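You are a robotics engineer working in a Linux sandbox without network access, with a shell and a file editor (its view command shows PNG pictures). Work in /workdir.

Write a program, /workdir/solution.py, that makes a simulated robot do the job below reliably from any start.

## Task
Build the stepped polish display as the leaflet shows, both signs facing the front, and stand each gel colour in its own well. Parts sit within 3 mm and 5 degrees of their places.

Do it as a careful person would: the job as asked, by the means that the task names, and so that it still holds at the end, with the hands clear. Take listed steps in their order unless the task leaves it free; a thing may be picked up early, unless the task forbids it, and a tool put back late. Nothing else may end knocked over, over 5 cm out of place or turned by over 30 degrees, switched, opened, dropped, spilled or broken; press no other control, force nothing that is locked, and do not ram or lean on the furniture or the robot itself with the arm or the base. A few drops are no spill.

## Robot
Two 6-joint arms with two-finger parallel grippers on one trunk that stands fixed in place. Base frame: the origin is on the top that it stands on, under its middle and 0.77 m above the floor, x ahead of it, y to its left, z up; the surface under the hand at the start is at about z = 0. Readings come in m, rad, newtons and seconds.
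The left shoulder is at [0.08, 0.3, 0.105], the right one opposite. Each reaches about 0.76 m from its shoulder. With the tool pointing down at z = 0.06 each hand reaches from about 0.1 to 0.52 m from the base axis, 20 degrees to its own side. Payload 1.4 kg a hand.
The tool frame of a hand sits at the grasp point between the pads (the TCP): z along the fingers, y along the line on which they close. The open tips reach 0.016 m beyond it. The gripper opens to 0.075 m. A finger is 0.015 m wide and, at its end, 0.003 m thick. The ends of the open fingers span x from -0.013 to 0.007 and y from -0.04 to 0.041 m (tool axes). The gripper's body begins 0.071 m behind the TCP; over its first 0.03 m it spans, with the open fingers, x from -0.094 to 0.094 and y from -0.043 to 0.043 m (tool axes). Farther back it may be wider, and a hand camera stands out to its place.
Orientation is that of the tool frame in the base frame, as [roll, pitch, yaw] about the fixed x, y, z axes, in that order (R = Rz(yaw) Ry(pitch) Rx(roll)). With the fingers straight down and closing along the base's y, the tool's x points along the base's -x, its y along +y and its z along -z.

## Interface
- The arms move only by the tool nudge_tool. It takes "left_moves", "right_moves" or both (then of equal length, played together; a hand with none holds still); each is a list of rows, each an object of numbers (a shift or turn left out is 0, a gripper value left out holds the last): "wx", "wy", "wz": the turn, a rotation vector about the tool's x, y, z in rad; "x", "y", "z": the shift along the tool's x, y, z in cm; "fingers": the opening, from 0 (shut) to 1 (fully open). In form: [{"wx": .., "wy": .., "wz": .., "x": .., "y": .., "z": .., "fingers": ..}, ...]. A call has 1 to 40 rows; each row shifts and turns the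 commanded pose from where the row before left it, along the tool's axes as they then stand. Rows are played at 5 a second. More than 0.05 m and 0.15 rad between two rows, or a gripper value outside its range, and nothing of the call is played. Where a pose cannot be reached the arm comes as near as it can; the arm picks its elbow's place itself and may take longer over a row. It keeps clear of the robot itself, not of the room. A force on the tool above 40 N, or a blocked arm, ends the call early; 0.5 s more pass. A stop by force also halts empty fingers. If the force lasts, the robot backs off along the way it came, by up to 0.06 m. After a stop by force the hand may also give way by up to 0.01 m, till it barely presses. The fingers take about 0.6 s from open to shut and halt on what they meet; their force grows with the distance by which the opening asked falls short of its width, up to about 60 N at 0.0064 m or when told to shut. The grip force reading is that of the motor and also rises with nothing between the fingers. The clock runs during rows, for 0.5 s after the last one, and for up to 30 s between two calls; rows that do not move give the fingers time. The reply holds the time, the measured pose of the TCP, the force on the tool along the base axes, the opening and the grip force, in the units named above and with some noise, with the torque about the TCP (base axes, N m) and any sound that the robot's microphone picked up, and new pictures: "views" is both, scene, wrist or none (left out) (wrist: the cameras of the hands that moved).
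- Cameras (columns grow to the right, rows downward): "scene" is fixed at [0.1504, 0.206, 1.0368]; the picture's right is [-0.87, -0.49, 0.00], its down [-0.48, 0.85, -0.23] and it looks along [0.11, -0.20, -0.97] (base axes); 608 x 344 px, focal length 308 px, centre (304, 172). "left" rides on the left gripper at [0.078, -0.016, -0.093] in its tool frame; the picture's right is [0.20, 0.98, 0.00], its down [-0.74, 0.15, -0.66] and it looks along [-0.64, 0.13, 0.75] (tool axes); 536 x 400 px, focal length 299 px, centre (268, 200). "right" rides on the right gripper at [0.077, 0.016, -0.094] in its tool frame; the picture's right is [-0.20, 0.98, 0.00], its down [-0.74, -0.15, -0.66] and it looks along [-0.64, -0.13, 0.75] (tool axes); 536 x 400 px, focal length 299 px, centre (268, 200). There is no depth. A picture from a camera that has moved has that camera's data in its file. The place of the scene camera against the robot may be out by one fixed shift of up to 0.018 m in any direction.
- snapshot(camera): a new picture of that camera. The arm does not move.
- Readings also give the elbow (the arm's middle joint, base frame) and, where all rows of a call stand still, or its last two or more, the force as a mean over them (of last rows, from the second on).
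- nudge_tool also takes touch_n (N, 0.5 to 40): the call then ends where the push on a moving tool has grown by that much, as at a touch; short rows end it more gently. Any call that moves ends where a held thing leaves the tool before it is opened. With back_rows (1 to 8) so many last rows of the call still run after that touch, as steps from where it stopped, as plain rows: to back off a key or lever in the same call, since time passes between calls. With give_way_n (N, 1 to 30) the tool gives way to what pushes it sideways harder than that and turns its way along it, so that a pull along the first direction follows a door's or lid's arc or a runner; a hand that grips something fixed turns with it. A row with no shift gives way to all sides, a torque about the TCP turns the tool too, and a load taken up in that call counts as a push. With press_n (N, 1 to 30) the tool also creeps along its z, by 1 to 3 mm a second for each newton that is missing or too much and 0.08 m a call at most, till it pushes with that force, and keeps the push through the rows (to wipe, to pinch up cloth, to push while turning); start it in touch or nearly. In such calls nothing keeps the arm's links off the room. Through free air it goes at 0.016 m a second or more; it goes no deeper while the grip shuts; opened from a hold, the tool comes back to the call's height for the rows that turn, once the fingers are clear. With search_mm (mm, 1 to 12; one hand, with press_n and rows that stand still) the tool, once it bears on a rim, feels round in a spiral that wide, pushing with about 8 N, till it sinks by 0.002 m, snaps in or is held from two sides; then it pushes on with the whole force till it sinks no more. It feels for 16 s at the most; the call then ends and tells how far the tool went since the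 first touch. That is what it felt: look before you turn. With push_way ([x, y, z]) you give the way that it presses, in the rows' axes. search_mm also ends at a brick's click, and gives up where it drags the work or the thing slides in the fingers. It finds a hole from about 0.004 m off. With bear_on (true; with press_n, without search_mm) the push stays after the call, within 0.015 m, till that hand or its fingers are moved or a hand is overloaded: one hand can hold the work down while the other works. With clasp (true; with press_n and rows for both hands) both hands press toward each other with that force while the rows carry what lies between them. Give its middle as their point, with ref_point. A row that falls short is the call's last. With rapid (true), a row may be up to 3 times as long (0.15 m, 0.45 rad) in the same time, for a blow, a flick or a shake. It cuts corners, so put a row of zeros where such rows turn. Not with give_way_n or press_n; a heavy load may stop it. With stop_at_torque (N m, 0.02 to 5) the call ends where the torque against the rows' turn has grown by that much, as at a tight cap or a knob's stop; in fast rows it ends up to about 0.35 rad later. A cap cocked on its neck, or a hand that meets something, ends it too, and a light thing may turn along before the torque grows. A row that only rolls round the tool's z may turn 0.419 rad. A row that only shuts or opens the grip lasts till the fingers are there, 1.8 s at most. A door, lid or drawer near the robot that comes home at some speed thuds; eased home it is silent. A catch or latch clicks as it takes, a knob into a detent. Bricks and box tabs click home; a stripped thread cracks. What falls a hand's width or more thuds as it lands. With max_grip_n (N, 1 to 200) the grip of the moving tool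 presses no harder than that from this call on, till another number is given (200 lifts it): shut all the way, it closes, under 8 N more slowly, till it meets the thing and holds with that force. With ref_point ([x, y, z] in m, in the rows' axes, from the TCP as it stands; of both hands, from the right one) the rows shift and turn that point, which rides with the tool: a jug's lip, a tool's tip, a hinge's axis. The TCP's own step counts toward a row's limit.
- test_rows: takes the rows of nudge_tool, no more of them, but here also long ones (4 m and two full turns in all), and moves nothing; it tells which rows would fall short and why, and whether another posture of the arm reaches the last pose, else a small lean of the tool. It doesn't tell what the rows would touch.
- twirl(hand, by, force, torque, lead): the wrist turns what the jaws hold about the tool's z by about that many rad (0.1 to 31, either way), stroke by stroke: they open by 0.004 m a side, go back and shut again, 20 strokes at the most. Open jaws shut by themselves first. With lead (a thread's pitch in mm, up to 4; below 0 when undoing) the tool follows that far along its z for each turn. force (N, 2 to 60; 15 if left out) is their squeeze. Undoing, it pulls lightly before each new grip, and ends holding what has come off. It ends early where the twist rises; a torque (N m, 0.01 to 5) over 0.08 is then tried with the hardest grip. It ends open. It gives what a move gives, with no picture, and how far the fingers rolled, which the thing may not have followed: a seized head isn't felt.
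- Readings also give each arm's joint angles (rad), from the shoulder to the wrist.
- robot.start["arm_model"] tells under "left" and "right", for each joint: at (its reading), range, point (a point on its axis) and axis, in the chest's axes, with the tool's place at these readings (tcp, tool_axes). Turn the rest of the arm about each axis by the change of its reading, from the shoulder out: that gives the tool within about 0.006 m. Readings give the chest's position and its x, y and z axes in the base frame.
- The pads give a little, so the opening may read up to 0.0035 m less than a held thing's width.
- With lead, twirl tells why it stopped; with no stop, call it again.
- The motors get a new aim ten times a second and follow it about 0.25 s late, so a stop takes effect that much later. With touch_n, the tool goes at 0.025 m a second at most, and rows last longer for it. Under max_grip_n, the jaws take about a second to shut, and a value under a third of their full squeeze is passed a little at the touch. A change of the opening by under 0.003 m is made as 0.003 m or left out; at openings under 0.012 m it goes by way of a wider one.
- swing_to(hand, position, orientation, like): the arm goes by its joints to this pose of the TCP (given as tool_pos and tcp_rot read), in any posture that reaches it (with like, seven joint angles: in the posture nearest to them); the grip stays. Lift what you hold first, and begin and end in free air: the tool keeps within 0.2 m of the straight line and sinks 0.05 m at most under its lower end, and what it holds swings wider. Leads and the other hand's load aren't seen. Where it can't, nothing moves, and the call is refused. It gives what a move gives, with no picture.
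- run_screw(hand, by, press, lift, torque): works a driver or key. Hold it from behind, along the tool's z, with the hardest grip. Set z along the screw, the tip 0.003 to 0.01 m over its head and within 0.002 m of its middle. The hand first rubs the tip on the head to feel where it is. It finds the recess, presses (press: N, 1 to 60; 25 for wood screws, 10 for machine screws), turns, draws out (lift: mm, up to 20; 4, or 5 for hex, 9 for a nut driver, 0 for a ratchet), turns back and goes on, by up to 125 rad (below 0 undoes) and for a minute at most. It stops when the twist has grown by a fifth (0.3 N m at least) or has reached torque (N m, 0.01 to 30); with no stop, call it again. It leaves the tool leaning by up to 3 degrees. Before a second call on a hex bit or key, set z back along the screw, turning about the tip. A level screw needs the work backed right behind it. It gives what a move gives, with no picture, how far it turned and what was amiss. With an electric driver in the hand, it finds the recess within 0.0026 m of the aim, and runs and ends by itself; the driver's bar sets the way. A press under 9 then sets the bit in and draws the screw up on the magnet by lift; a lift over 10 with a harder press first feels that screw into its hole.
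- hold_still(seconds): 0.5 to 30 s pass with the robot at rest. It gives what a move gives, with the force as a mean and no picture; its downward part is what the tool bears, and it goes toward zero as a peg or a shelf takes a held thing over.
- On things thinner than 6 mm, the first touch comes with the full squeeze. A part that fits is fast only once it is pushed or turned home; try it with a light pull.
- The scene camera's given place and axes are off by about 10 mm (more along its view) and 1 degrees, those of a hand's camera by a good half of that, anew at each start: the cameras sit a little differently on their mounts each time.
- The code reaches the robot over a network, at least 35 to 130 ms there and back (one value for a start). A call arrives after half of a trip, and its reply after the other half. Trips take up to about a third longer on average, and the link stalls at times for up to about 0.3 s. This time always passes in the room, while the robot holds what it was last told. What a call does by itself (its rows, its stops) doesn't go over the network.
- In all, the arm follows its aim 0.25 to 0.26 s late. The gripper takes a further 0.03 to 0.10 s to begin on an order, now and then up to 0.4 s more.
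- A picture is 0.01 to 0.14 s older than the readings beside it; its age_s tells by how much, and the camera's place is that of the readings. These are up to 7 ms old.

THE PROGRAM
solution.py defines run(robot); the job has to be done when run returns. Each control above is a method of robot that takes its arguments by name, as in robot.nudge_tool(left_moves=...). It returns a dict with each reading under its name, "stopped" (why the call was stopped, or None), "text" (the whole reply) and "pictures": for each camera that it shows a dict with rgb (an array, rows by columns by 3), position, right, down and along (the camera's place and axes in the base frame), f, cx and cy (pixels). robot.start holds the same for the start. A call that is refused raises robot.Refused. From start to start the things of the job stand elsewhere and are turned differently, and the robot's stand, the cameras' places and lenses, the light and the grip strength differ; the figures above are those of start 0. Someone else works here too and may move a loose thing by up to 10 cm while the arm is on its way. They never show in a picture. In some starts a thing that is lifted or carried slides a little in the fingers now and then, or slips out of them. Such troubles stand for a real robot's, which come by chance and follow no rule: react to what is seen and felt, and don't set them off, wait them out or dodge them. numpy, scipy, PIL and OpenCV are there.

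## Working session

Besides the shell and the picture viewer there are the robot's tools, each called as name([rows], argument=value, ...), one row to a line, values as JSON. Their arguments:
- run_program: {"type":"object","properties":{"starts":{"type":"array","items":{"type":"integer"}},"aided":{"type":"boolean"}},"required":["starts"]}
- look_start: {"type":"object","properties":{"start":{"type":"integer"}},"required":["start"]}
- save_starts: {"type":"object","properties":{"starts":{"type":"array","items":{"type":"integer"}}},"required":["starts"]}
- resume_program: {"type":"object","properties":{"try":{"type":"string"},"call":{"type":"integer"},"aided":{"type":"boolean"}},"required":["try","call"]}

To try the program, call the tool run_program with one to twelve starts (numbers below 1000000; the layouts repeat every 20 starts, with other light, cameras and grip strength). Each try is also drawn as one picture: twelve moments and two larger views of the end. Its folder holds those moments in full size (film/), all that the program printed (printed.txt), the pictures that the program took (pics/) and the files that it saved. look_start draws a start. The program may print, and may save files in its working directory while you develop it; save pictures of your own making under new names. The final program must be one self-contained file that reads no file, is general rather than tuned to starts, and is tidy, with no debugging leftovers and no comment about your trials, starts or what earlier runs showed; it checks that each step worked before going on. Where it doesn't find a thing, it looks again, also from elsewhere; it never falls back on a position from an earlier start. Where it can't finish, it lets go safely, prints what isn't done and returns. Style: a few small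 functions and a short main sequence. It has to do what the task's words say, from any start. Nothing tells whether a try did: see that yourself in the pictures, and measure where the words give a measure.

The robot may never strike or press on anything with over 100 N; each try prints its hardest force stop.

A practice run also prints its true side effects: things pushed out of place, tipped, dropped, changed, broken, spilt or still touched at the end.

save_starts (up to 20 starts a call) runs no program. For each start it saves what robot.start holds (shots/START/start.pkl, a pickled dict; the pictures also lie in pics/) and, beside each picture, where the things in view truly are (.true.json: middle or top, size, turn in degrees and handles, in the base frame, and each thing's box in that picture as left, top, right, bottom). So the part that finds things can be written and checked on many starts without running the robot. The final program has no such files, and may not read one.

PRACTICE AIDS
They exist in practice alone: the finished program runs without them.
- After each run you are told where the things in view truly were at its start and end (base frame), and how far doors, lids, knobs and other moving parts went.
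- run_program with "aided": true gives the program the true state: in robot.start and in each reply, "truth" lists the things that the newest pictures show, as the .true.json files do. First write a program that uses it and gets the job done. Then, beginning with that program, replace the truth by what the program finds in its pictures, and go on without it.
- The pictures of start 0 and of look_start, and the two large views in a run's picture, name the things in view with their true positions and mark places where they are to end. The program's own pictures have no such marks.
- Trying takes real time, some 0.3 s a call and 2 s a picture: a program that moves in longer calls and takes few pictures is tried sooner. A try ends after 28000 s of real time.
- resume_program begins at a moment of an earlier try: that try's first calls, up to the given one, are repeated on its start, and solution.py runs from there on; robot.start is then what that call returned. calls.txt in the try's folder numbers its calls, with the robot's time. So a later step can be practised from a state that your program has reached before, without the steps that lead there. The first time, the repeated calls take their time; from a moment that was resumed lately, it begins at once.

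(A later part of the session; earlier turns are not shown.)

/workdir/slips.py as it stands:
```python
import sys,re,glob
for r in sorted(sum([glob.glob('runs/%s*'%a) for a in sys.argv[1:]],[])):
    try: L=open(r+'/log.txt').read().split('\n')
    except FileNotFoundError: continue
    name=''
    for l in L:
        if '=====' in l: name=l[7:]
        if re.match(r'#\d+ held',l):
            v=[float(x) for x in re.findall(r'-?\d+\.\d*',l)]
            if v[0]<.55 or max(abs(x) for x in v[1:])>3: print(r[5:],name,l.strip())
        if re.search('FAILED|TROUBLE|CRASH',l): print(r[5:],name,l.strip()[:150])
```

run_program(starts=[68,70,71,72,73,74,75,76,77,78,79,88])

```text
start 68: the program ran to its end; ended at 1081 s after 844 calls; force stops 0; side effects: none; picture: runs/057_start68/film.png
truly, at the start (base frame, m): display base middle [0.3, 0.067, 0.008], turned -1.0 degrees; header sign middle [0.347, -0.464, 0.029], turned -178.0 degrees; price sign middle [0.434, 0.339, 0.022], turned -94.0 degrees; bottle shelf middle [0.23, 0.357, 0.02], turned -93.0 degrees; bottle shelf middle [0.302, 0.349, 0.02], turned -95.0 degrees; bottle shelf middle [0.375, 0.341, 0.02], turned -94.0 degrees; side panel middle [0.353, -0.414, 0.087], turned -88.0 degrees; side panel middle [0.351, -0.374, 0.086], turned -88.0 degrees; pink gel polish middle [0.365, -0.211, 0.04], turned -90.0 degrees; red gel polish middle [0.249, -0.269, 0.04], turned -90.0 degrees; orange gel polish middle [0.422, -0.153, 0.04], turned -90.0 degrees; yellow gel polish middle [0.307, -0.224, 0.04], turned 107.0 degrees; green gel polish middle [0.423, -0.269, 0.04], turned -90.0 degrees; teal gel polish middle [0.248, -0.153, 0.04], turned -90.0 degrees; blue gel polish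 middle [0.307, -0.269, 0.04], turned -90.0 degrees; purple gel polish middle [0.422, -0.211, 0.04], turned -90.0 degrees
truly, at the end (base frame, m): display base middle [0.252, 0.029, 0.008], turned -90.0 degrees; header sign middle [0.329, 0.029, 0.166], turned -90.0 degrees; price sign middle [0.165, 0.028, 0.024], turned -90.0 degrees; bottle shelf middle [0.203, 0.029, 0.034], turned 90.0 degrees; bottle shelf middle [0.249, 0.029, 0.059], turned 90.0 degrees; bottle shelf middle [0.295, 0.029, 0.084], turned 90.0 degrees; side panel middle [0.26, 0.124, 0.088], turned -90.0 degrees; side panel middle [0.26, -0.066, 0.088], turned -90.0 degrees; pink gel polish middle [0.204, 0.092, 0.066], turned -104.0 degrees; red gel polish middle [0.203, 0.049, 0.066], turned -59.0 degrees; orange gel polish middle [0.203, 0.008, 0.066], turned -105.0 degrees; yellow gel polish middle [0.203, -0.034, 0.066], turned 93.0 degrees; green gel polish middle [0.25, 0.092, 0.091], turned -90.0 degrees; teal gel polish middle [0.248, 0.051, 0.091], turned -120.0 degrees; blue gel polish middle [0.25, 0.008, 0.091], turned -89.0 degrees; purple gel polish middle [0.25, -0.035, 0.091], turned -105.0 degrees
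The display is finished.

start 70: the program ran to its end; ended at 1850 s after 1279 calls; force stops 0; side effects: none; picture: runs/057_start70/film.png
truly, at the start (base frame, m): display base middle [0.293, 0.039, 0.008], turned -80.0 degrees; header sign middle [0.282, -0.462, 0.029], turned 179.0 degrees; price sign middle [0.381, 0.318, 0.022], turned -89.0 degrees; bottle shelf middle [0.176, 0.319, 0.02], turned -88.0 degrees; bottle shelf middle [0.249, 0.317, 0.02], turned -90.0 degrees; bottle shelf middle [0.322, 0.314, 0.02], turned -89.0 degrees; side panel middle [0.291, -0.412, 0.087], turned -91.0 degrees; side panel middle [0.292, -0.362, 0.087], turned -91.0 degrees; pink gel polish middle [0.313, -0.225, 0.04], turned 7.0 degrees; red gel polish middle [0.188, -0.272, 0.04], turned -90.0 degrees; orange gel polish middle [0.356, -0.167, 0.04], turned -173.0 degrees; yellow gel polish middle [0.246, -0.214, 0.04], turned -90.0 degrees; green gel polish middle [0.362, -0.272, 0.04], turned -90.0 degrees; teal gel polish middle [0.188, -0.156, 0.04], turned -90.0 degrees; blue gel polish middle [0.24, -0.259, 0.04], turned 104.0 degrees; purple gel polish middle [0.362, -0.214, 0.04], turned -90.0 degrees
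truly, at the end (base frame, m): display base middle [0.254, 0.034, 0.008], turned -90.0 degrees; header sign middle [0.331, 0.033, 0.166], turned -90.0 degrees; price sign middle [0.167, 0.034, 0.024], turned -90.0 degrees; bottle shelf middle [0.204, 0.034, 0.034], turned 90.0 degrees; bottle shelf middle [0.25, 0.033, 0.059], turned 90.0 degrees; bottle shelf middle [0.296, 0.033, 0.084], turned 90.0 degrees; side panel middle [0.261, -0.061, 0.088], turned -90.0 degrees; side panel middle [0.262, 0.129, 0.088], turned -90.0 degrees; pink gel polish middle [0.206, 0.096, 0.066], turned 6.0 degrees; red gel polish middle [0.206, 0.054, 0.066], turned -46.0 degrees; orange gel polish middle [0.204, 0.012, 0.066], turned 172.0 degrees; yellow gel polish middle [0.204, -0.03, 0.066], turned -91.0 degrees; green gel polish middle [0.249, 0.097, 0.091], turned -75.0 degrees; teal gel polish middle [0.249, 0.055, 0.091], turned -120.0 degrees; blue gel polish middle [0.25, 0.013, 0.091], turned 119.0 degrees; purple gel polish middle [0.25, -0.029, 0.091], turned -105.0 degrees
The display is finished.

start 71: the program ran to its end; ended at 1248 s after 933 calls; force stops 0; side effects: none; picture: runs/057_start71/film.png
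truly, at the start (base frame, m): display base middle [0.287, -0.016, 0.008], turned 83.0 degrees; header sign middle [0.304, -0.5, 0.029], turned 180.0 degrees; price sign middle [0.433, 0.267, 0.022], turned -91.0 degrees; bottle shelf middle [0.228, 0.274, 0.02], turned -90.0 degrees; bottle shelf middle [0.301, 0.27, 0.02], turned -92.0 degrees; bottle shelf middle [0.374, 0.265, 0.02], turned -91.0 degrees; side panel middle [0.312, -0.45, 0.087], turned -90.0 degrees; side panel middle [0.312, -0.4, 0.087], turned -90.0 degrees; pink gel polish middle [0.354, -0.264, 0.04], turned -90.0 degrees; orange gel polish middle [0.413, -0.193, 0.04], turned -177.0 degrees; yellow gel polish middle [0.296, -0.264, 0.04], turned -90.0 degrees; green gel polish middle [0.422, -0.339, 0.04], turned -66.0 degrees; teal gel polish middle [0.245, -0.212, 0.04], turned 85.0 degrees; blue gel polish middle [0.296, -0.322, 0.04], turned -90.0 degrees; purple gel polish middle [0.428, -0.254, 0.04], turned -164.0 degrees; white gel polish middle [0.296, -0.206, 0.04], turned -90.0 degrees
truly, at the end (base frame, m): display base middle [0.252, -0.015, 0.008], turned -89.0 degrees; header sign middle [0.33, -0.015, 0.166], turned -90.0 degrees; price sign middle [0.165, -0.016, 0.024], turned -89.0 degrees; bottle shelf middle [0.203, -0.015, 0.034], turned -90.0 degrees; bottle shelf middle [0.249, -0.015, 0.059], turned -90.0 degrees; bottle shelf middle [0.295, -0.015, 0.084], turned -90.0 degrees; side panel middle [0.261, -0.11, 0.088], turned -90.0 degrees; side panel middle [0.26, 0.08, 0.088], turned -90.0 degrees; pink gel polish middle [0.202, 0.047, 0.066], turned -75.0 degrees; red gel polish middle [0.202, 0.005, 0.066], turned -60.0 degrees; orange gel polish middle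 [0.203, -0.036, 0.066], turned 168.0 degrees; yellow gel polish middle [0.203, -0.078, 0.066], turned -90.0 degrees; green gel polish middle [0.25, 0.047, 0.091], turned -66.0 degrees; teal gel polish middle [0.248, 0.006, 0.091], turned 70.0 degrees; blue gel polish middle [0.25, -0.036, 0.091], turned -90.0 degrees; purple gel polish middle [0.25, -0.079, 0.091], turned -165.0 degrees
The display is finished.

start 72: the program ran to its end; ended at 1510 s after 1142 calls; force stops 0; side effects: none; picture: runs/057_start72/film.png
truly, at the start (base frame, m): display base middle [0.248, 0.031, 0.008], turned 91.0 degrees; header sign middle [0.3, -0.479, 0.029], turned -177.0 degrees; price sign middle [0.439, 0.315, 0.022], turned -87.0 degrees; bottle shelf middle [0.234, 0.307, 0.02], turned -86.0 degrees; bottle shelf middle [0.307, 0.308, 0.02], turned -88.0 degrees; bottle shelf middle [0.38, 0.309, 0.02], turned -87.0 degrees; side panel middle [0.306, -0.429, 0.087], turned -87.0 degrees; side panel middle [0.303, -0.379, 0.087], turned -87.0 degrees; pink gel polish middle [0.354, -0.214, 0.04], turned -90.0 degrees; red gel polish middle [0.238, -0.272, 0.04], turned -90.0 degrees; orange gel polish middle [0.423, -0.149, 0.04], turned -61.0 degrees; yellow gel polish middle [0.296, -0.214, 0.04], turned -90.0 degrees; green gel polish middle [0.412, -0.272, 0.04], turned -90.0 degrees; teal gel polish middle [0.238, -0.156, 0.04], turned -90.0 degrees; blue gel polish middle [0.296, -0.272, 0.04], turned -90.0 degrees; purple gel polish middle [0.412, -0.214, 0.04], turned -90.0 degrees
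truly, at the end (base frame, m): display base middle [0.26, 0.077, 0.008], turned -89.0 degrees; header sign middle [0.302, -0.48, 0.029], turned -177.0 degrees; price sign middle [0.44, 0.325, 0.022], turned -89.0 degrees; bottle shelf middle [0.235, 0.325, 0.02], turned -88.0 degrees; bottle shelf middle [0.308, 0.323, 0.02], turned -90.0 degrees; bottle shelf middle [0.381, 0.321, 0.02], turned -89.0 degrees; side panel middle [0.307, -0.43, 0.087], turned -87.0 degrees; side panel middle [0.267, 0.172, 0.089], turned -89.0 degrees; pink gel polish middle [0.354, -0.214, 0.04], turned -90.0 degrees; red gel polish middle [0.238, -0.272, 0.04], turned -90.0 degrees; orange gel polish middle [0.423, -0.149, 0.04], turned -61.0 degrees; yellow gel polish middle [0.296, -0.214, 0.04], turned -90.0 degrees; green gel polish middle [0.412, -0.272, 0.04], turned -90.0 degrees; teal gel polish middle [0.238, -0.156, 0.04], turned -90.0 degrees; blue gel polish middle [0.296, -0.272, 0.04], turned -90.0 degrees; purple gel polish middle [0.412, -0.214, 0.04], turned -90.0 degrees
Stopped, because it did not go in. Not done: left side panel, right side panel, front shelf, middle shelf, back shelf, header sign, price sign, white, grey, brown, black, green, teal, blue, purple, pink, red, orange, yellow

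start 73: the program ran to its end; ended at 1004 s after 744 calls; force stops 0; side effects: none; picture: runs/057_start73/film.png
truly, at the start (base frame, m): display base middle [0.278, -0.051, 0.008], turned -85.0 degrees; header sign middle [0.257, -0.548, 0.029], turned -179.0 degrees; price sign middle [0.432, 0.225, 0.022], turned -93.0 degrees; bottle shelf middle [0.227, 0.237, 0.02], turned -92.0 degrees; bottle shelf middle [0.3, 0.231, 0.02], turned -94.0 degrees; bottle shelf middle [0.373, 0.224, 0.02], turned -92.0 degrees; side panel middle [0.264, -0.498, 0.087], turned -89.0 degrees; side panel middle [0.263, -0.448, 0.087], turned -89.0 degrees; pink gel polish middle [0.354, -0.314, 0.04], turned -90.0 degrees; red gel polish middle [0.224, -0.372, 0.04], turned 125.0 degrees; orange gel polish middle [0.404, -0.237, 0.04], turned 112.0 degrees; yellow gel polish middle [0.296, -0.314, 0.04], turned -90.0 degrees; green gel polish middle [0.412, -0.372, 0.04], turned -90.0 degrees; teal gel polish middle [0.238, -0.256, 0.04], turned -90.0 degrees; blue gel polish middle [0.296, -0.372, 0.04], turned -90.0 degrees; purple gel polish middle [0.412, -0.314, 0.04], turned -90.0 degrees
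truly, at the end (base frame, m): display base middle [0.255, -0.037, 0.008], turned -91.0 degrees; header sign middle [0.332, -0.038, 0.166], turned -91.0 degrees; price sign middle [0.168, -0.037, 0.024], turned -91.0 degrees; bottle shelf middle [0.205, -0.037, 0.034], turned -91.0 degrees; bottle shelf middle [0.252, -0.037, 0.059], turned -91.0 degrees; bottle shelf middle [0.298, -0.037, 0.084], turned -91.0 degrees; side panel middle [0.262, -0.132, 0.088], turned -91.0 degrees; side panel middle [0.264, 0.058, 0.088], turned -91.0 degrees; pink gel polish middle [0.206, 0.025, 0.066], turned -76.0 degrees; red gel polish middle [0.205, -0.017, 0.066], turned 168.0 degrees; orange gel polish middle [0.204, -0.059, 0.066], turned 96.0 degrees; yellow gel polish middle [0.204, -0.101, 0.066], turned -91.0 degrees; green gel polish middle [0.251, 0.026, 0.091], turned -77.0 degrees; teal gel polish middle [0.251, -0.016, 0.091], turned -76.0 degrees; blue gel polish middle [0.25, -0.058, 0.091], turned -76.0 degrees; purple gel polish middle [0.25, -0.101, 0.091], turned -90.0 degrees
The display is finished.

start 74: the program ran to its end; ended at 1188 s after 978 calls; force stops 0; side effects: none; picture: runs/057_start74/film.png
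truly, at the start (base frame, m): display base middle [0.269, 0.032, 0.008], turned 82.0 degrees; header sign middle [0.273, -0.48, 0.029], turned -178.0 degrees; price sign middle [0.382, 0.336, 0.022], turned -91.0 degrees; bottle shelf middle [0.177, 0.343, 0.02], turned -90.0 degrees; bottle shelf middle [0.25, 0.338, 0.02], turned -92.0 degrees; bottle shelf middle [0.323, 0.334, 0.02], turned -91.0 degrees; side panel middle [0.279, -0.43, 0.087], turned -88.0 degrees; side panel middle [0.278, -0.38, 0.087], turned -88.0 degrees; pink gel polish middle [0.312, -0.221, 0.04], turned -93.0 degrees; red gel polish middle [0.193, -0.273, 0.04], turned -93.0 degrees; orange gel polish middle [0.372, -0.165, 0.04], turned -93.0 degrees; yellow gel polish middle [0.246, -0.231, 0.04], turned 170.0 degrees; green gel polish middle [0.367, -0.281, 0.04], turned -93.0 degrees; teal gel polish middle [0.198, -0.157, 0.04], turned -93.0 degrees; blue gel polish middle [0.251, -0.276, 0.04], turned -93.0 degrees; purple gel polish middle [0.37, -0.223, 0.04], turned -93.0 degrees
truly, at the end (base frame, m): display base middle [0.255, 0.03, 0.008], turned -90.0 degrees; header sign middle [0.333, 0.029, 0.166], turned -90.0 degrees; price sign middle [0.168, 0.03, 0.024], turned -91.0 degrees; bottle shelf middle [0.206, 0.03, 0.034], turned 90.0 degrees; bottle shelf middle [0.252, 0.029, 0.059], turned 90.0 degrees; bottle shelf middle [0.298, 0.029, 0.084], turned 90.0 degrees; side panel middle [0.263, -0.066, 0.088], turned -90.0 degrees; side panel middle [0.264, 0.124, 0.088], turned -90.0 degrees; pink gel polish middle [0.206, 0.092, 0.066], turned -93.0 degrees; red gel polish middle [0.205, 0.05, 0.066], turned -48.0 degrees; orange gel polish middle [0.205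, 0.009, 0.066], turned -123.0 degrees; yellow gel polish middle [0.206, -0.034, 0.066], turned -176.0 degrees; green gel polish middle [0.253, 0.091, 0.091], turned -78.0 degrees; teal gel polish middle [0.252, 0.049, 0.091], turned -123.0 degrees; blue gel polish middle [0.252, 0.008, 0.091], turned -48.0 degrees; purple gel polish middle [0.251, -0.034, 0.091], turned -108.0 degrees
The display is finished.

start 75: the program ran to its end; ended at 1142 s after 906 calls; force stops 0; side effects: none; picture: runs/057_start75/film.png
truly, at the start (base frame, m): display base middle [0.317, 0.01, 0.008], turned -103.0 degrees; header sign middle [0.319, -0.527, 0.029], turned 179.0 degrees; price sign middle [0.43, 0.301, 0.022], turned -88.0 degrees; bottle shelf middle [0.225, 0.297, 0.02], turned -87.0 degrees; bottle shelf middle [0.298, 0.296, 0.02], turned -89.0 degrees; bottle shelf middle [0.371, 0.296, 0.02], turned -87.0 degrees; side panel middle [0.328, -0.477, 0.087], turned -91.0 degrees; side panel middle [0.329, -0.427, 0.087], turned -91.0 degrees; pink gel polish middle [0.354, -0.264, 0.04], turned -90.0 degrees; red gel polish middle [0.238, -0.322, 0.04], turned -90.0 degrees; orange gel polish middle [0.412, -0.206, 0.04], turned -90.0 degrees; yellow gel polish middle [0.308, -0.268, 0.04], turned 37.0 degrees; green gel polish middle [0.412, -0.322, 0.04], turned -90.0 degrees; teal gel polish middle [0.238, -0.206, 0.04], turned -90.0 degrees; blue gel polish middle [0.296, -0.322, 0.04], turned -90.0 degrees; purple gel polish middle [0.412, -0.264, 0.04], turned -90.0 degrees
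truly, at the end (base frame, m): display base middle [0.252, -0.004, 0.008], turned -89.0 degrees; header sign middle [0.33, -0.003, 0.166], turned -89.0 degrees; price sign middle [0.165, -0.005, 0.024], turned -89.0 degrees; bottle shelf middle [0.204, -0.005, 0.034], turned -89.0 degrees; bottle shelf middle [0.249, -0.004, 0.059], turned -89.0 degrees; bottle shelf middle [0.295, -0.003, 0.084], turned -89.0 degrees; side panel middle [0.262, -0.099, 0.088], turned -89.0 degrees; side panel middle [0.259, 0.091, 0.088], turned -89.0 degrees; pink gel polish middle [0.203, 0.06, 0.066], turned -74.0 degrees; red gel polish middle [0.203, 0.017, 0.066], turned -59.0 degrees; orange gel polish middle [0.203, -0.025, 0.066], turned -90.0 degrees; yellow gel polish middle [0.205, -0.067, 0.066], turned 39.0 degrees; green gel polish middle [0.249, 0.059, 0.091], turned -89.0 degrees; teal gel polish middle [0.25, 0.017, 0.091], turned -104.0 degrees; blue gel polish middle [0.25, -0.025, 0.091], turned -89.0 degrees; purple gel polish middle [0.25, -0.066, 0.091], turned -90.0 degrees
The display is finished.

start 76: the program ran to its end; ended at 1066 s after 835 calls; force stops 0; side effects: none; picture: runs/057_start76/film.png
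truly, at the start (base frame, m): display base middle [0.295, -0.009, 0.008], turned -25.0 degrees; header sign middle [0.264, -0.529, 0.029], turned -171.0 degrees; price sign middle [0.435, 0.281, 0.022], turned -90.0 degrees; bottle shelf middle [0.23, 0.284, 0.02], turned -89.0 degrees; bottle shelf middle [0.303, 0.281, 0.02], turned -91.0 degrees; bottle shelf middle [0.376, 0.278, 0.02], turned -89.0 degrees; side panel middle [0.264, -0.478, 0.087], turned -81.0 degrees; side panel middle [0.256, -0.429, 0.087], turned -81.0 degrees; pink gel polish middle [0.354, -0.264, 0.04], turned -90.0 degrees; red gel polish middle [0.238, -0.322, 0.04], turned -90.0 degrees; orange gel polish middle [0.412, -0.206, 0.04], turned -90.0 degrees; yellow gel polish middle [0.296, -0.264, 0.04], turned -90.0 degrees; green gel polish middle [0.412, -0.322, 0.04], turned -90.0 degrees; teal gel polish middle [0.238, -0.206, 0.04], turned -90.0 degrees; blue gel polish middle [0.296, -0.322, 0.04], turned -90.0 degrees; purple gel polish middle [0.404, -0.274, 0.04], turned 121.0 degrees
truly, at the end (base frame, m): display base middle [0.253, -0.01, 0.008], turned -90.0 degrees; header sign middle [0.331, -0.01, 0.166], turned -90.0 degrees; price sign middle [0.167, -0.01, 0.024], turned -90.0 degrees; bottle shelf middle [0.205, -0.01, 0.034], turned -90.0 degrees; bottle shelf middle [0.251, -0.01, 0.059], turned -90.0 degrees; bottle shelf middle [0.297, -0.01, 0.084], turned -90.0 degrees; side panel middle [0.262, -0.105, 0.088], turned -90.0 degrees; side panel middle [0.262, 0.085, 0.088], turned -90.0 degrees; pink gel polish middle [0.205, 0.052, 0.066], turned -75.0 degrees; red gel polish middle [0.204, 0.012, 0.066], turned -60.0 degrees; orange gel polish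 middle [0.204, -0.03, 0.066], turned -105.0 degrees; yellow gel polish middle [0.206, -0.073, 0.066], turned -104.0 degrees; green gel polish middle [0.251, 0.053, 0.091], turned -90.0 degrees; teal gel polish middle [0.251, 0.012, 0.091], turned -105.0 degrees; blue gel polish middle [0.251, -0.03, 0.091], turned -90.0 degrees; purple gel polish middle [0.252, -0.072, 0.091], turned 121.0 degrees
The display is finished.

start 77: the program ran to its end; ended at 1104 s after 884 calls; force stops 0; side effects: none; picture: runs/057_start77/film.png
truly, at the start (base frame, m): display base middle [0.261, -0.022, 0.008], turned -13.0 degrees; header sign middle [0.323, -0.528, 0.029], turned -173.0 degrees; price sign middle [0.433, 0.258, 0.022], turned -92.0 degrees; bottle shelf middle [0.229, 0.268, 0.02], turned -91.0 degrees; bottle shelf middle [0.301, 0.263, 0.02], turned -93.0 degrees; bottle shelf middle [0.374, 0.257, 0.02], turned -91.0 degrees; side panel middle [0.325, -0.477, 0.087], turned -83.0 degrees; side panel middle [0.319, -0.427, 0.087], turned -83.0 degrees; pink gel polish middle [0.35, -0.257, 0.04], turned -128.0 degrees; red gel polish middle [0.238, -0.322, 0.04], turned -90.0 degrees; orange gel polish middle [0.412, -0.206, 0.04], turned -90.0 degrees; yellow gel polish middle [0.296, -0.264, 0.04], turned -90.0 degrees; green gel polish middle [0.412, -0.322, 0.04], turned -90.0 degrees; teal gel polish middle [0.238, -0.206, 0.04], turned -90.0 degrees; blue gel polish middle [0.296, -0.322, 0.04], turned -90.0 degrees; purple gel polish middle [0.412, -0.264, 0.04], turned -90.0 degrees
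truly, at the end (base frame, m): display base middle [0.254, -0.016, 0.008], turned -90.0 degrees; header sign middle [0.332, -0.015, 0.166], turned -90.0 degrees; price sign middle [0.167, -0.017, 0.024], turned -90.0 degrees; bottle shelf middle [0.205, -0.016, 0.034], turned -90.0 degrees; bottle shelf middle [0.251, -0.016, 0.059], turned -90.0 degrees; bottle shelf middle [0.297, -0.015, 0.084], turned -90.0 degrees; side panel middle [0.263, -0.111, 0.088], turned -90.0 degrees; side panel middle [0.262, 0.079, 0.088], turned -90.0 degrees; pink gel polish middle [0.205, 0.046, 0.066], turned -127.0 degrees; red gel polish middle [0.205, 0.005, 0.066], turned -60.0 degrees; orange gel polish middle [0.204, -0.038, 0.066], turned -90.0 degrees; yellow gel polish middle [0.205, -0.081, 0.066], turned -106.0 degrees; green gel polish middle [0.25, 0.046, 0.091], turned -90.0 degrees; teal gel polish middle [0.251, 0.004, 0.091], turned -105.0 degrees; blue gel polish middle [0.25, -0.036, 0.091], turned -89.0 degrees; purple gel polish middle [0.251, -0.079, 0.091], turned -89.0 degrees
The display is finished.

start 78: the program ran to its end; ended at 1242 s after 929 calls; force stops 0; side effects: none; picture: runs/057_start78/film.png
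truly, at the start (base frame, m): display base middle [0.292, 0.036, 0.008], turned -83.0 degrees; header sign middle [0.266, -0.48, 0.029], turned -173.0 degrees; price sign middle [0.379, 0.35, 0.022], turned -85.0 degrees; bottle shelf middle [0.174, 0.335, 0.02], turned -84.0 degrees; bottle shelf middle [0.247, 0.339, 0.02], turned -86.0 degrees; bottle shelf middle [0.32, 0.342, 0.02], turned -85.0 degrees; side panel middle [0.268, -0.43, 0.087], turned -83.0 degrees; side panel middle [0.262, -0.38, 0.087], turned -83.0 degrees; pink gel polish middle [0.312, -0.208, 0.04], turned -127.0 degrees; red gel polish middle [0.188, -0.272, 0.04], turned -90.0 degrees; orange gel polish middle [0.362, -0.156, 0.04], turned -90.0 degrees; yellow gel polish middle [0.246, -0.214, 0.04], turned -90.0 degrees; green gel polish middle [0.362, -0.272, 0.04], turned -90.0 degrees; teal gel polish middle [0.188, -0.156, 0.04], turned -90.0 degrees; blue gel polish middle [0.246, -0.272, 0.04], turned -90.0 degrees; purple gel polish middle [0.362, -0.214, 0.04], turned -90.0 degrees
truly, at the end (base frame, m): display base middle [0.253, 0.031, 0.008], turned -90.0 degrees; header sign middle [0.33, 0.032, 0.166], turned -90.0 degrees; price sign middle [0.166, 0.032, 0.024], turned -90.0 degrees; bottle shelf middle [0.204, 0.033, 0.034], turned 89.0 degrees; bottle shelf middle [0.249, 0.032, 0.059], turned 90.0 degrees; bottle shelf middle [0.295, 0.031, 0.084], turned 90.0 degrees; side panel middle [0.26, -0.063, 0.088], turned -90.0 degrees; side panel middle [0.261, 0.127, 0.088], turned -90.0 degrees; pink gel polish middle [0.192, -0.105, 0.014], turned -90.0 degrees; red gel polish middle [0.188, -0.272, 0.04], turned -90.0 degrees; orange gel polish middle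 [0.362, -0.156, 0.04], turned -90.0 degrees; yellow gel polish middle [0.246, -0.214, 0.04], turned -90.0 degrees; green gel polish middle [0.249, 0.094, 0.091], turned -90.0 degrees; teal gel polish middle [0.248, 0.052, 0.091], turned -120.0 degrees; blue gel polish middle [0.249, 0.011, 0.091], turned -76.0 degrees; purple gel polish middle [0.249, -0.032, 0.091], turned -105.0 degrees
Stopped, because a part was not found standing anywhere. Not done: pink, red, orange, yellow

start 79: the program ran to its end; ended at 1196 s after 919 calls; force stops 0; side effects: none; picture: runs/057_start79/film.png
truly, at the start (base frame, m): display base middle [0.24, -0.019, 0.008], turned -7.0 degrees; header sign middle [0.282, -0.525, 0.029], turned 178.0 degrees; price sign middle [0.435, 0.281, 0.022], turned -90.0 degrees; bottle shelf middle [0.23, 0.284, 0.02], turned -89.0 degrees; bottle shelf middle [0.303, 0.281, 0.02], turned -91.0 degrees; bottle shelf middle [0.376, 0.278, 0.02], turned -89.0 degrees; side panel middle [0.292, -0.475, 0.087], turned -92.0 degrees; side panel middle [0.294, -0.425, 0.087], turned -92.0 degrees; pink gel polish middle [0.357, -0.263, 0.04], turned -87.0 degrees; red gel polish middle [0.244, -0.327, 0.04], turned -87.0 degrees; orange gel polish middle [0.412, -0.202, 0.04], turned -87.0 degrees; yellow gel polish middle [0.299, -0.266, 0.04], turned -87.0 degrees; green gel polish middle [0.418, -0.318, 0.04], turned -87.0 degrees; teal gel polish middle [0.238, -0.211, 0.04], turned -87.0 degrees; blue gel polish middle [0.302, -0.324, 0.04], turned -87.0 degrees; purple gel polish middle [0.429, -0.244, 0.04], turned -97.0 degrees
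truly, at the end (base frame, m): display base middle [0.253, -0.011, 0.008], turned -90.0 degrees; header sign middle [0.33, -0.01, 0.166], turned -90.0 degrees; price sign middle [0.166, -0.011, 0.024], turned -89.0 degrees; bottle shelf middle [0.204, -0.012, 0.034], turned -90.0 degrees; bottle shelf middle [0.25, -0.011, 0.059], turned -90.0 degrees; bottle shelf middle [0.295, -0.011, 0.084], turned -90.0 degrees; side panel middle [0.261, -0.106, 0.088], turned -90.0 degrees; side panel middle [0.26, 0.084, 0.088], turned -90.0 degrees; pink gel polish middle [0.205, 0.052, 0.066], turned -72.0 degrees; red gel polish middle [0.203, 0.009, 0.066], turned -57.0 degrees; orange gel polish middle [0.203, -0.033, 0.066], turned -102.0 degrees; yellow gel polish middle [0.203, -0.075, 0.066], turned -101.0 degrees; green gel polish middle [0.25, 0.052, 0.091], turned -72.0 degrees; teal gel polish middle [0.25, 0.011, 0.091], turned -102.0 degrees; blue gel polish middle [0.249, -0.033, 0.091], turned -87.0 degrees; purple gel polish middle [0.25, -0.073, 0.091], turned -112.0 degrees
The display is finished.

start 88: the program ran to its end; ended at 951 s after 596 calls; force stops 0; side effects: none; picture: runs/057_start88/film.png
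truly, at the start (base frame, m): display base middle [0.3, 0.067, 0.008], turned -1.0 degrees; header sign middle [0.347, -0.464, 0.029], turned -178.0 degrees; price sign middle [0.434, 0.339, 0.022], turned -94.0 degrees; bottle shelf middle [0.23, 0.357, 0.02], turned -93.0 degrees; bottle shelf middle [0.302, 0.349, 0.02], turned -95.0 degrees; bottle shelf middle [0.375, 0.341, 0.02], turned -94.0 degrees; side panel middle [0.353, -0.414, 0.087], turned -88.0 degrees; side panel middle [0.351, -0.374, 0.086], turned -88.0 degrees; pink gel polish middle [0.365, -0.211, 0.04], turned -90.0 degrees; red gel polish middle [0.249, -0.269, 0.04], turned -90.0 degrees; orange gel polish middle [0.422, -0.153, 0.04], turned -90.0 degrees; yellow gel polish middle [0.307, -0.224, 0.04], turned 107.0 degrees; green gel polish middle [0.423, -0.269, 0.04], turned -90.0 degrees; teal gel polish middle [0.248, -0.153, 0.04], turned -90.0 degrees; blue gel polish middle [0.307, -0.269, 0.04], turned -90.0 degrees; purple gel polish middle [0.422, -0.211, 0.04], turned -90.0 degrees
truly, at the end (base frame, m): display base middle [0.248, 0.029, 0.008], turned -89.0 degrees; header sign middle [0.325, 0.03, 0.166], turned -89.0 degrees; price sign middle [0.272, 0.328, 0.014], turned -94.0 degrees; bottle shelf middle [0.2, 0.028, 0.034], turned 91.0 degrees; bottle shelf middle [0.246, 0.029, 0.059], turned 91.0 degrees; bottle shelf middle [0.291, 0.029, 0.084], turned 91.0 degrees; side panel middle [0.254, 0.123, 0.089], turned -89.0 degrees; side panel middle [0.258, -0.067, 0.089], turned -89.0 degrees; pink gel polish middle [0.365, -0.211, 0.04], turned -90.0 degrees; red gel polish middle [0.249, -0.269, 0.04], turned -90.0 degrees; orange gel polish middle [0.422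, -0.153, 0.04], turned -90.0 degrees; yellow gel polish middle [0.307, -0.224, 0.04], turned 107.0 degrees; green gel polish middle [0.423, -0.269, 0.04], turned -90.0 degrees; teal gel polish middle [0.248, -0.153, 0.04], turned -90.0 degrees; blue gel polish middle [0.307, -0.269, 0.04], turned -90.0 degrees; purple gel polish middle [0.422, -0.211, 0.04], turned -90.0 degrees
Stopped, because a part was not found standing anywhere. Not done: price sign, white, grey, brown, black, green, teal, blue, purple, pink, red, orange, yellow
```

```bash
cd /workdir; ls; ls src; wc -l src/*; python3 slips.py 057
```

```text
b1.py
build.sh
cal10.pkl
cal18.py
col.pkl
dbg.py
dev.py
e1.py
e10.py
e11.py
e12.py
e13.py
e14.py
e15.py
e16.py
e17.py
e18.py
e19.py
e2.py
e20.py
e21.py
e22.py
e23.py
e24.py
e25.py
e3.py
e4.py
e5.py
e6.py
e7.py
e8.py
e9.py
ed.py
empty.py
ex1.py
ex10.py
ex11.py
ex12.py
ex13.py
ex14.py
ex15.py
ex16.py
ex17.py
ex18.py
ex19.py
ex2.py
ex20.py
ex21.py
ex22.py
ex23.py
ex3.py
ex4.py
ex5.py
ex6.py
ex7.py
ex8.py
ex9.py
exlib.py
f1.py
f1.txt
f2.py
f2.txt
fal.pkl
fal.py
fal2.py
fal3.py
fal4.py
fit0.py
h1.py
h2.py
h3.py
h4.py
h5.py
hd.py
hd2.py
hp.py
hs.py
ja.py
jb.py
jc.py
kin.py
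lg.sh
m1.py
m2.py
m3.py
m4.py
meas.py
mo.py
mont.py
o1.txt
o2.txt
obs.py
p1.py
p2.py
pd.py
pg.py
pics
pk.py
pl.py
q1.py
q2.py
rd.pkl
rd.py
rd2.py
runs
s1.py
s2.py
s3.py
s4.py
s5.py
s6.py
shots
sight.pkl
slips.py
solution.py
src
src_v1
src_v2
src_v3
src_v4
src_v5
src_v6
src_v7
src_v8
src_v9
st.py
start0
t1.py
t10.py
t11.py
t12.py
t13.py
t2.py
t3.py
t4.py
t5.py
t6.py
t7.py
t7b.py
t8.py
t9.py
t_ho.py
t_ho2.py
t_id.py
t_id2.py
t_loc.py
v
views.py
w1.py
w2.py
w3.py
w4.py
w5.py
w6.py
w7.py
xs.pkl
z1.py
z2.py
a_geom.py
b_shapes.py
c_vision.py
d_arm.py
e_calib.py
f_way.py
g_find.py
h_hand.py
i_base.py
j_job.py
  106 src/a_geom.py
  183 src/b_shapes.py
  293 src/c_vision.py
  211 src/d_arm.py
   61 src/e_calib.py
  142 src/f_way.py
  224 src/g_find.py
  350 src/h_hand.py
  112 src/i_base.py
  170 src/j_job.py
 1852 total
057_start68 header sign #60 held 0.96 98 [-0.   -0.02  7.27 -0.17  0.42  0.08]
057_start68 price sign #72 held 0.43 49 [ 0.46  0.09 -0.    0.1  -0.    0.05]
057_start70 left side panel FAILED complete the left side panel does not sit in its place
057_start70 left side panel FAILED complete the left side panel does not sit in its place
057_start70 right side panel TROUBLE right stopped in row 22 (right hand): the held thing left the tool; the commanded pose is now the measured one (252.1 -55.6 123.8 y176.3 t151.
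057_start70 right side panel FAILED complete the right arm did not get there: stopped in row 22 (right hand): the held thing left the tool; the commanded pose is now the measured 
057_start70 front shelf #91 held 0.96 187 [-1.3   0.14  0.28  0.04 -5.85  0.41]
057_start70 header sign #147 held 0.85 118 [-0.    0.06  4.14  0.02 -0.6  -0.08]
057_start70 black #198 held 0.85 179 [ 0.39  0.07 -5.98 -0.01  1.39  0.  ]
057_start71 right side panel FAILED complete the right side panel does not sit in its place
057_start71 header sign #75 held 0.91 131 [-0.    0.06  3.74 -0.05  0.49  0.01]
057_start71 black #129 held 0.53 164 [ 0.35  0.22  0.83  0.29  0.48 -0.  ]
057_start71 purple #162 held 0.92 170 [  0.91   0.17 -10.77   0.2    3.67  -0.  ]
057_start72 left side panel FAILED complete the left side panel does not sit in its place
057_start72 left side panel FAILED complete it did not go in
057_start72 left side panel FAILED complete it did not go in
057_start72 left side panel #172 held 0.78 179 [ 1.01  0.11 -0.64  0.05 -5.05  0.28]
057_start72 left side panel FAILED complete it did not go in
057_start72 left side panel FAILED complete it did not go in
057_start72 left side panel FAILED complete it did not go in
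057_start72 left side panel FAILED complete it did not go in
057_start73 header sign #53 held 0.79 145 [ 0.03  0.23  3.74  0.23 -0.09  0.07]
057_start74 header sign #60 held 0.95 113 [ 0.   -0.12  4.7  -0.21  0.09  0.11]
057_start75  FAILED turn_base it is not where it was
057_start75 header sign #75 held 0.88 145 [-0.03  0.12  3.33  0.13  0.34  0.11]
057_start76 header sign #55 held 0.88 117 [-0.    0.13  4.79  0.12  0.16  0.06]
057_start77 header sign #75 held 0.82 143 [-0.03 -0.13  3.78 -0.28 -0.36  0.03]
057_start78 header sign #53 held 0.84 104 [-0.    0.06  4.3   0.   -0.17 -0.08]
057_start78 grey #100 held 0.9 184 [ -0.14  -0.07 -12.32  -0.1    0.99   0.  ]
057_start78 pink TROUBLE right stopped in row 7 (right hand): the held thing left the tool; the commanded pose is now the measured one (187.0 -97.4 157.2 y-167.5 t156.
057_start78 pink FAILED complete the right arm did not get there: stopped in row 7 (right hand): the held thing left the tool; the commanded pose is now the measured o
057_start79 right side panel TROUBLE right stopped in row 10 (right hand): the held thing left the tool; the commanded pose is now the measured one (314.3 -378.7 164.9 y-178.6 t15
057_start79 right side panel FAILED complete the right arm did not get there: stopped in row 10 (right hand): the held thing left the tool; the commanded pose is now the measured 
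057_start88 back shelf #43 held 0.98 238 [ 0.4  -0.05 -6.06 -0.02  1.18  0.01]
057_start88 header sign #55 held 0.94 125 [-0.    0.08  4.92  0.09 -0.2   0.11]
057_start88 price sign TROUBLE left stopped in row 8 (left hand): the held thing left the tool; the commanded pose is now the measured one (271.5 327.8 123.1 y85.8 t172.6) (
057_start88 price sign FAILED complete the left arm did not get there: stopped in row 8 (left hand): the held thing left the tool; the commanded pose is now the measured one
```

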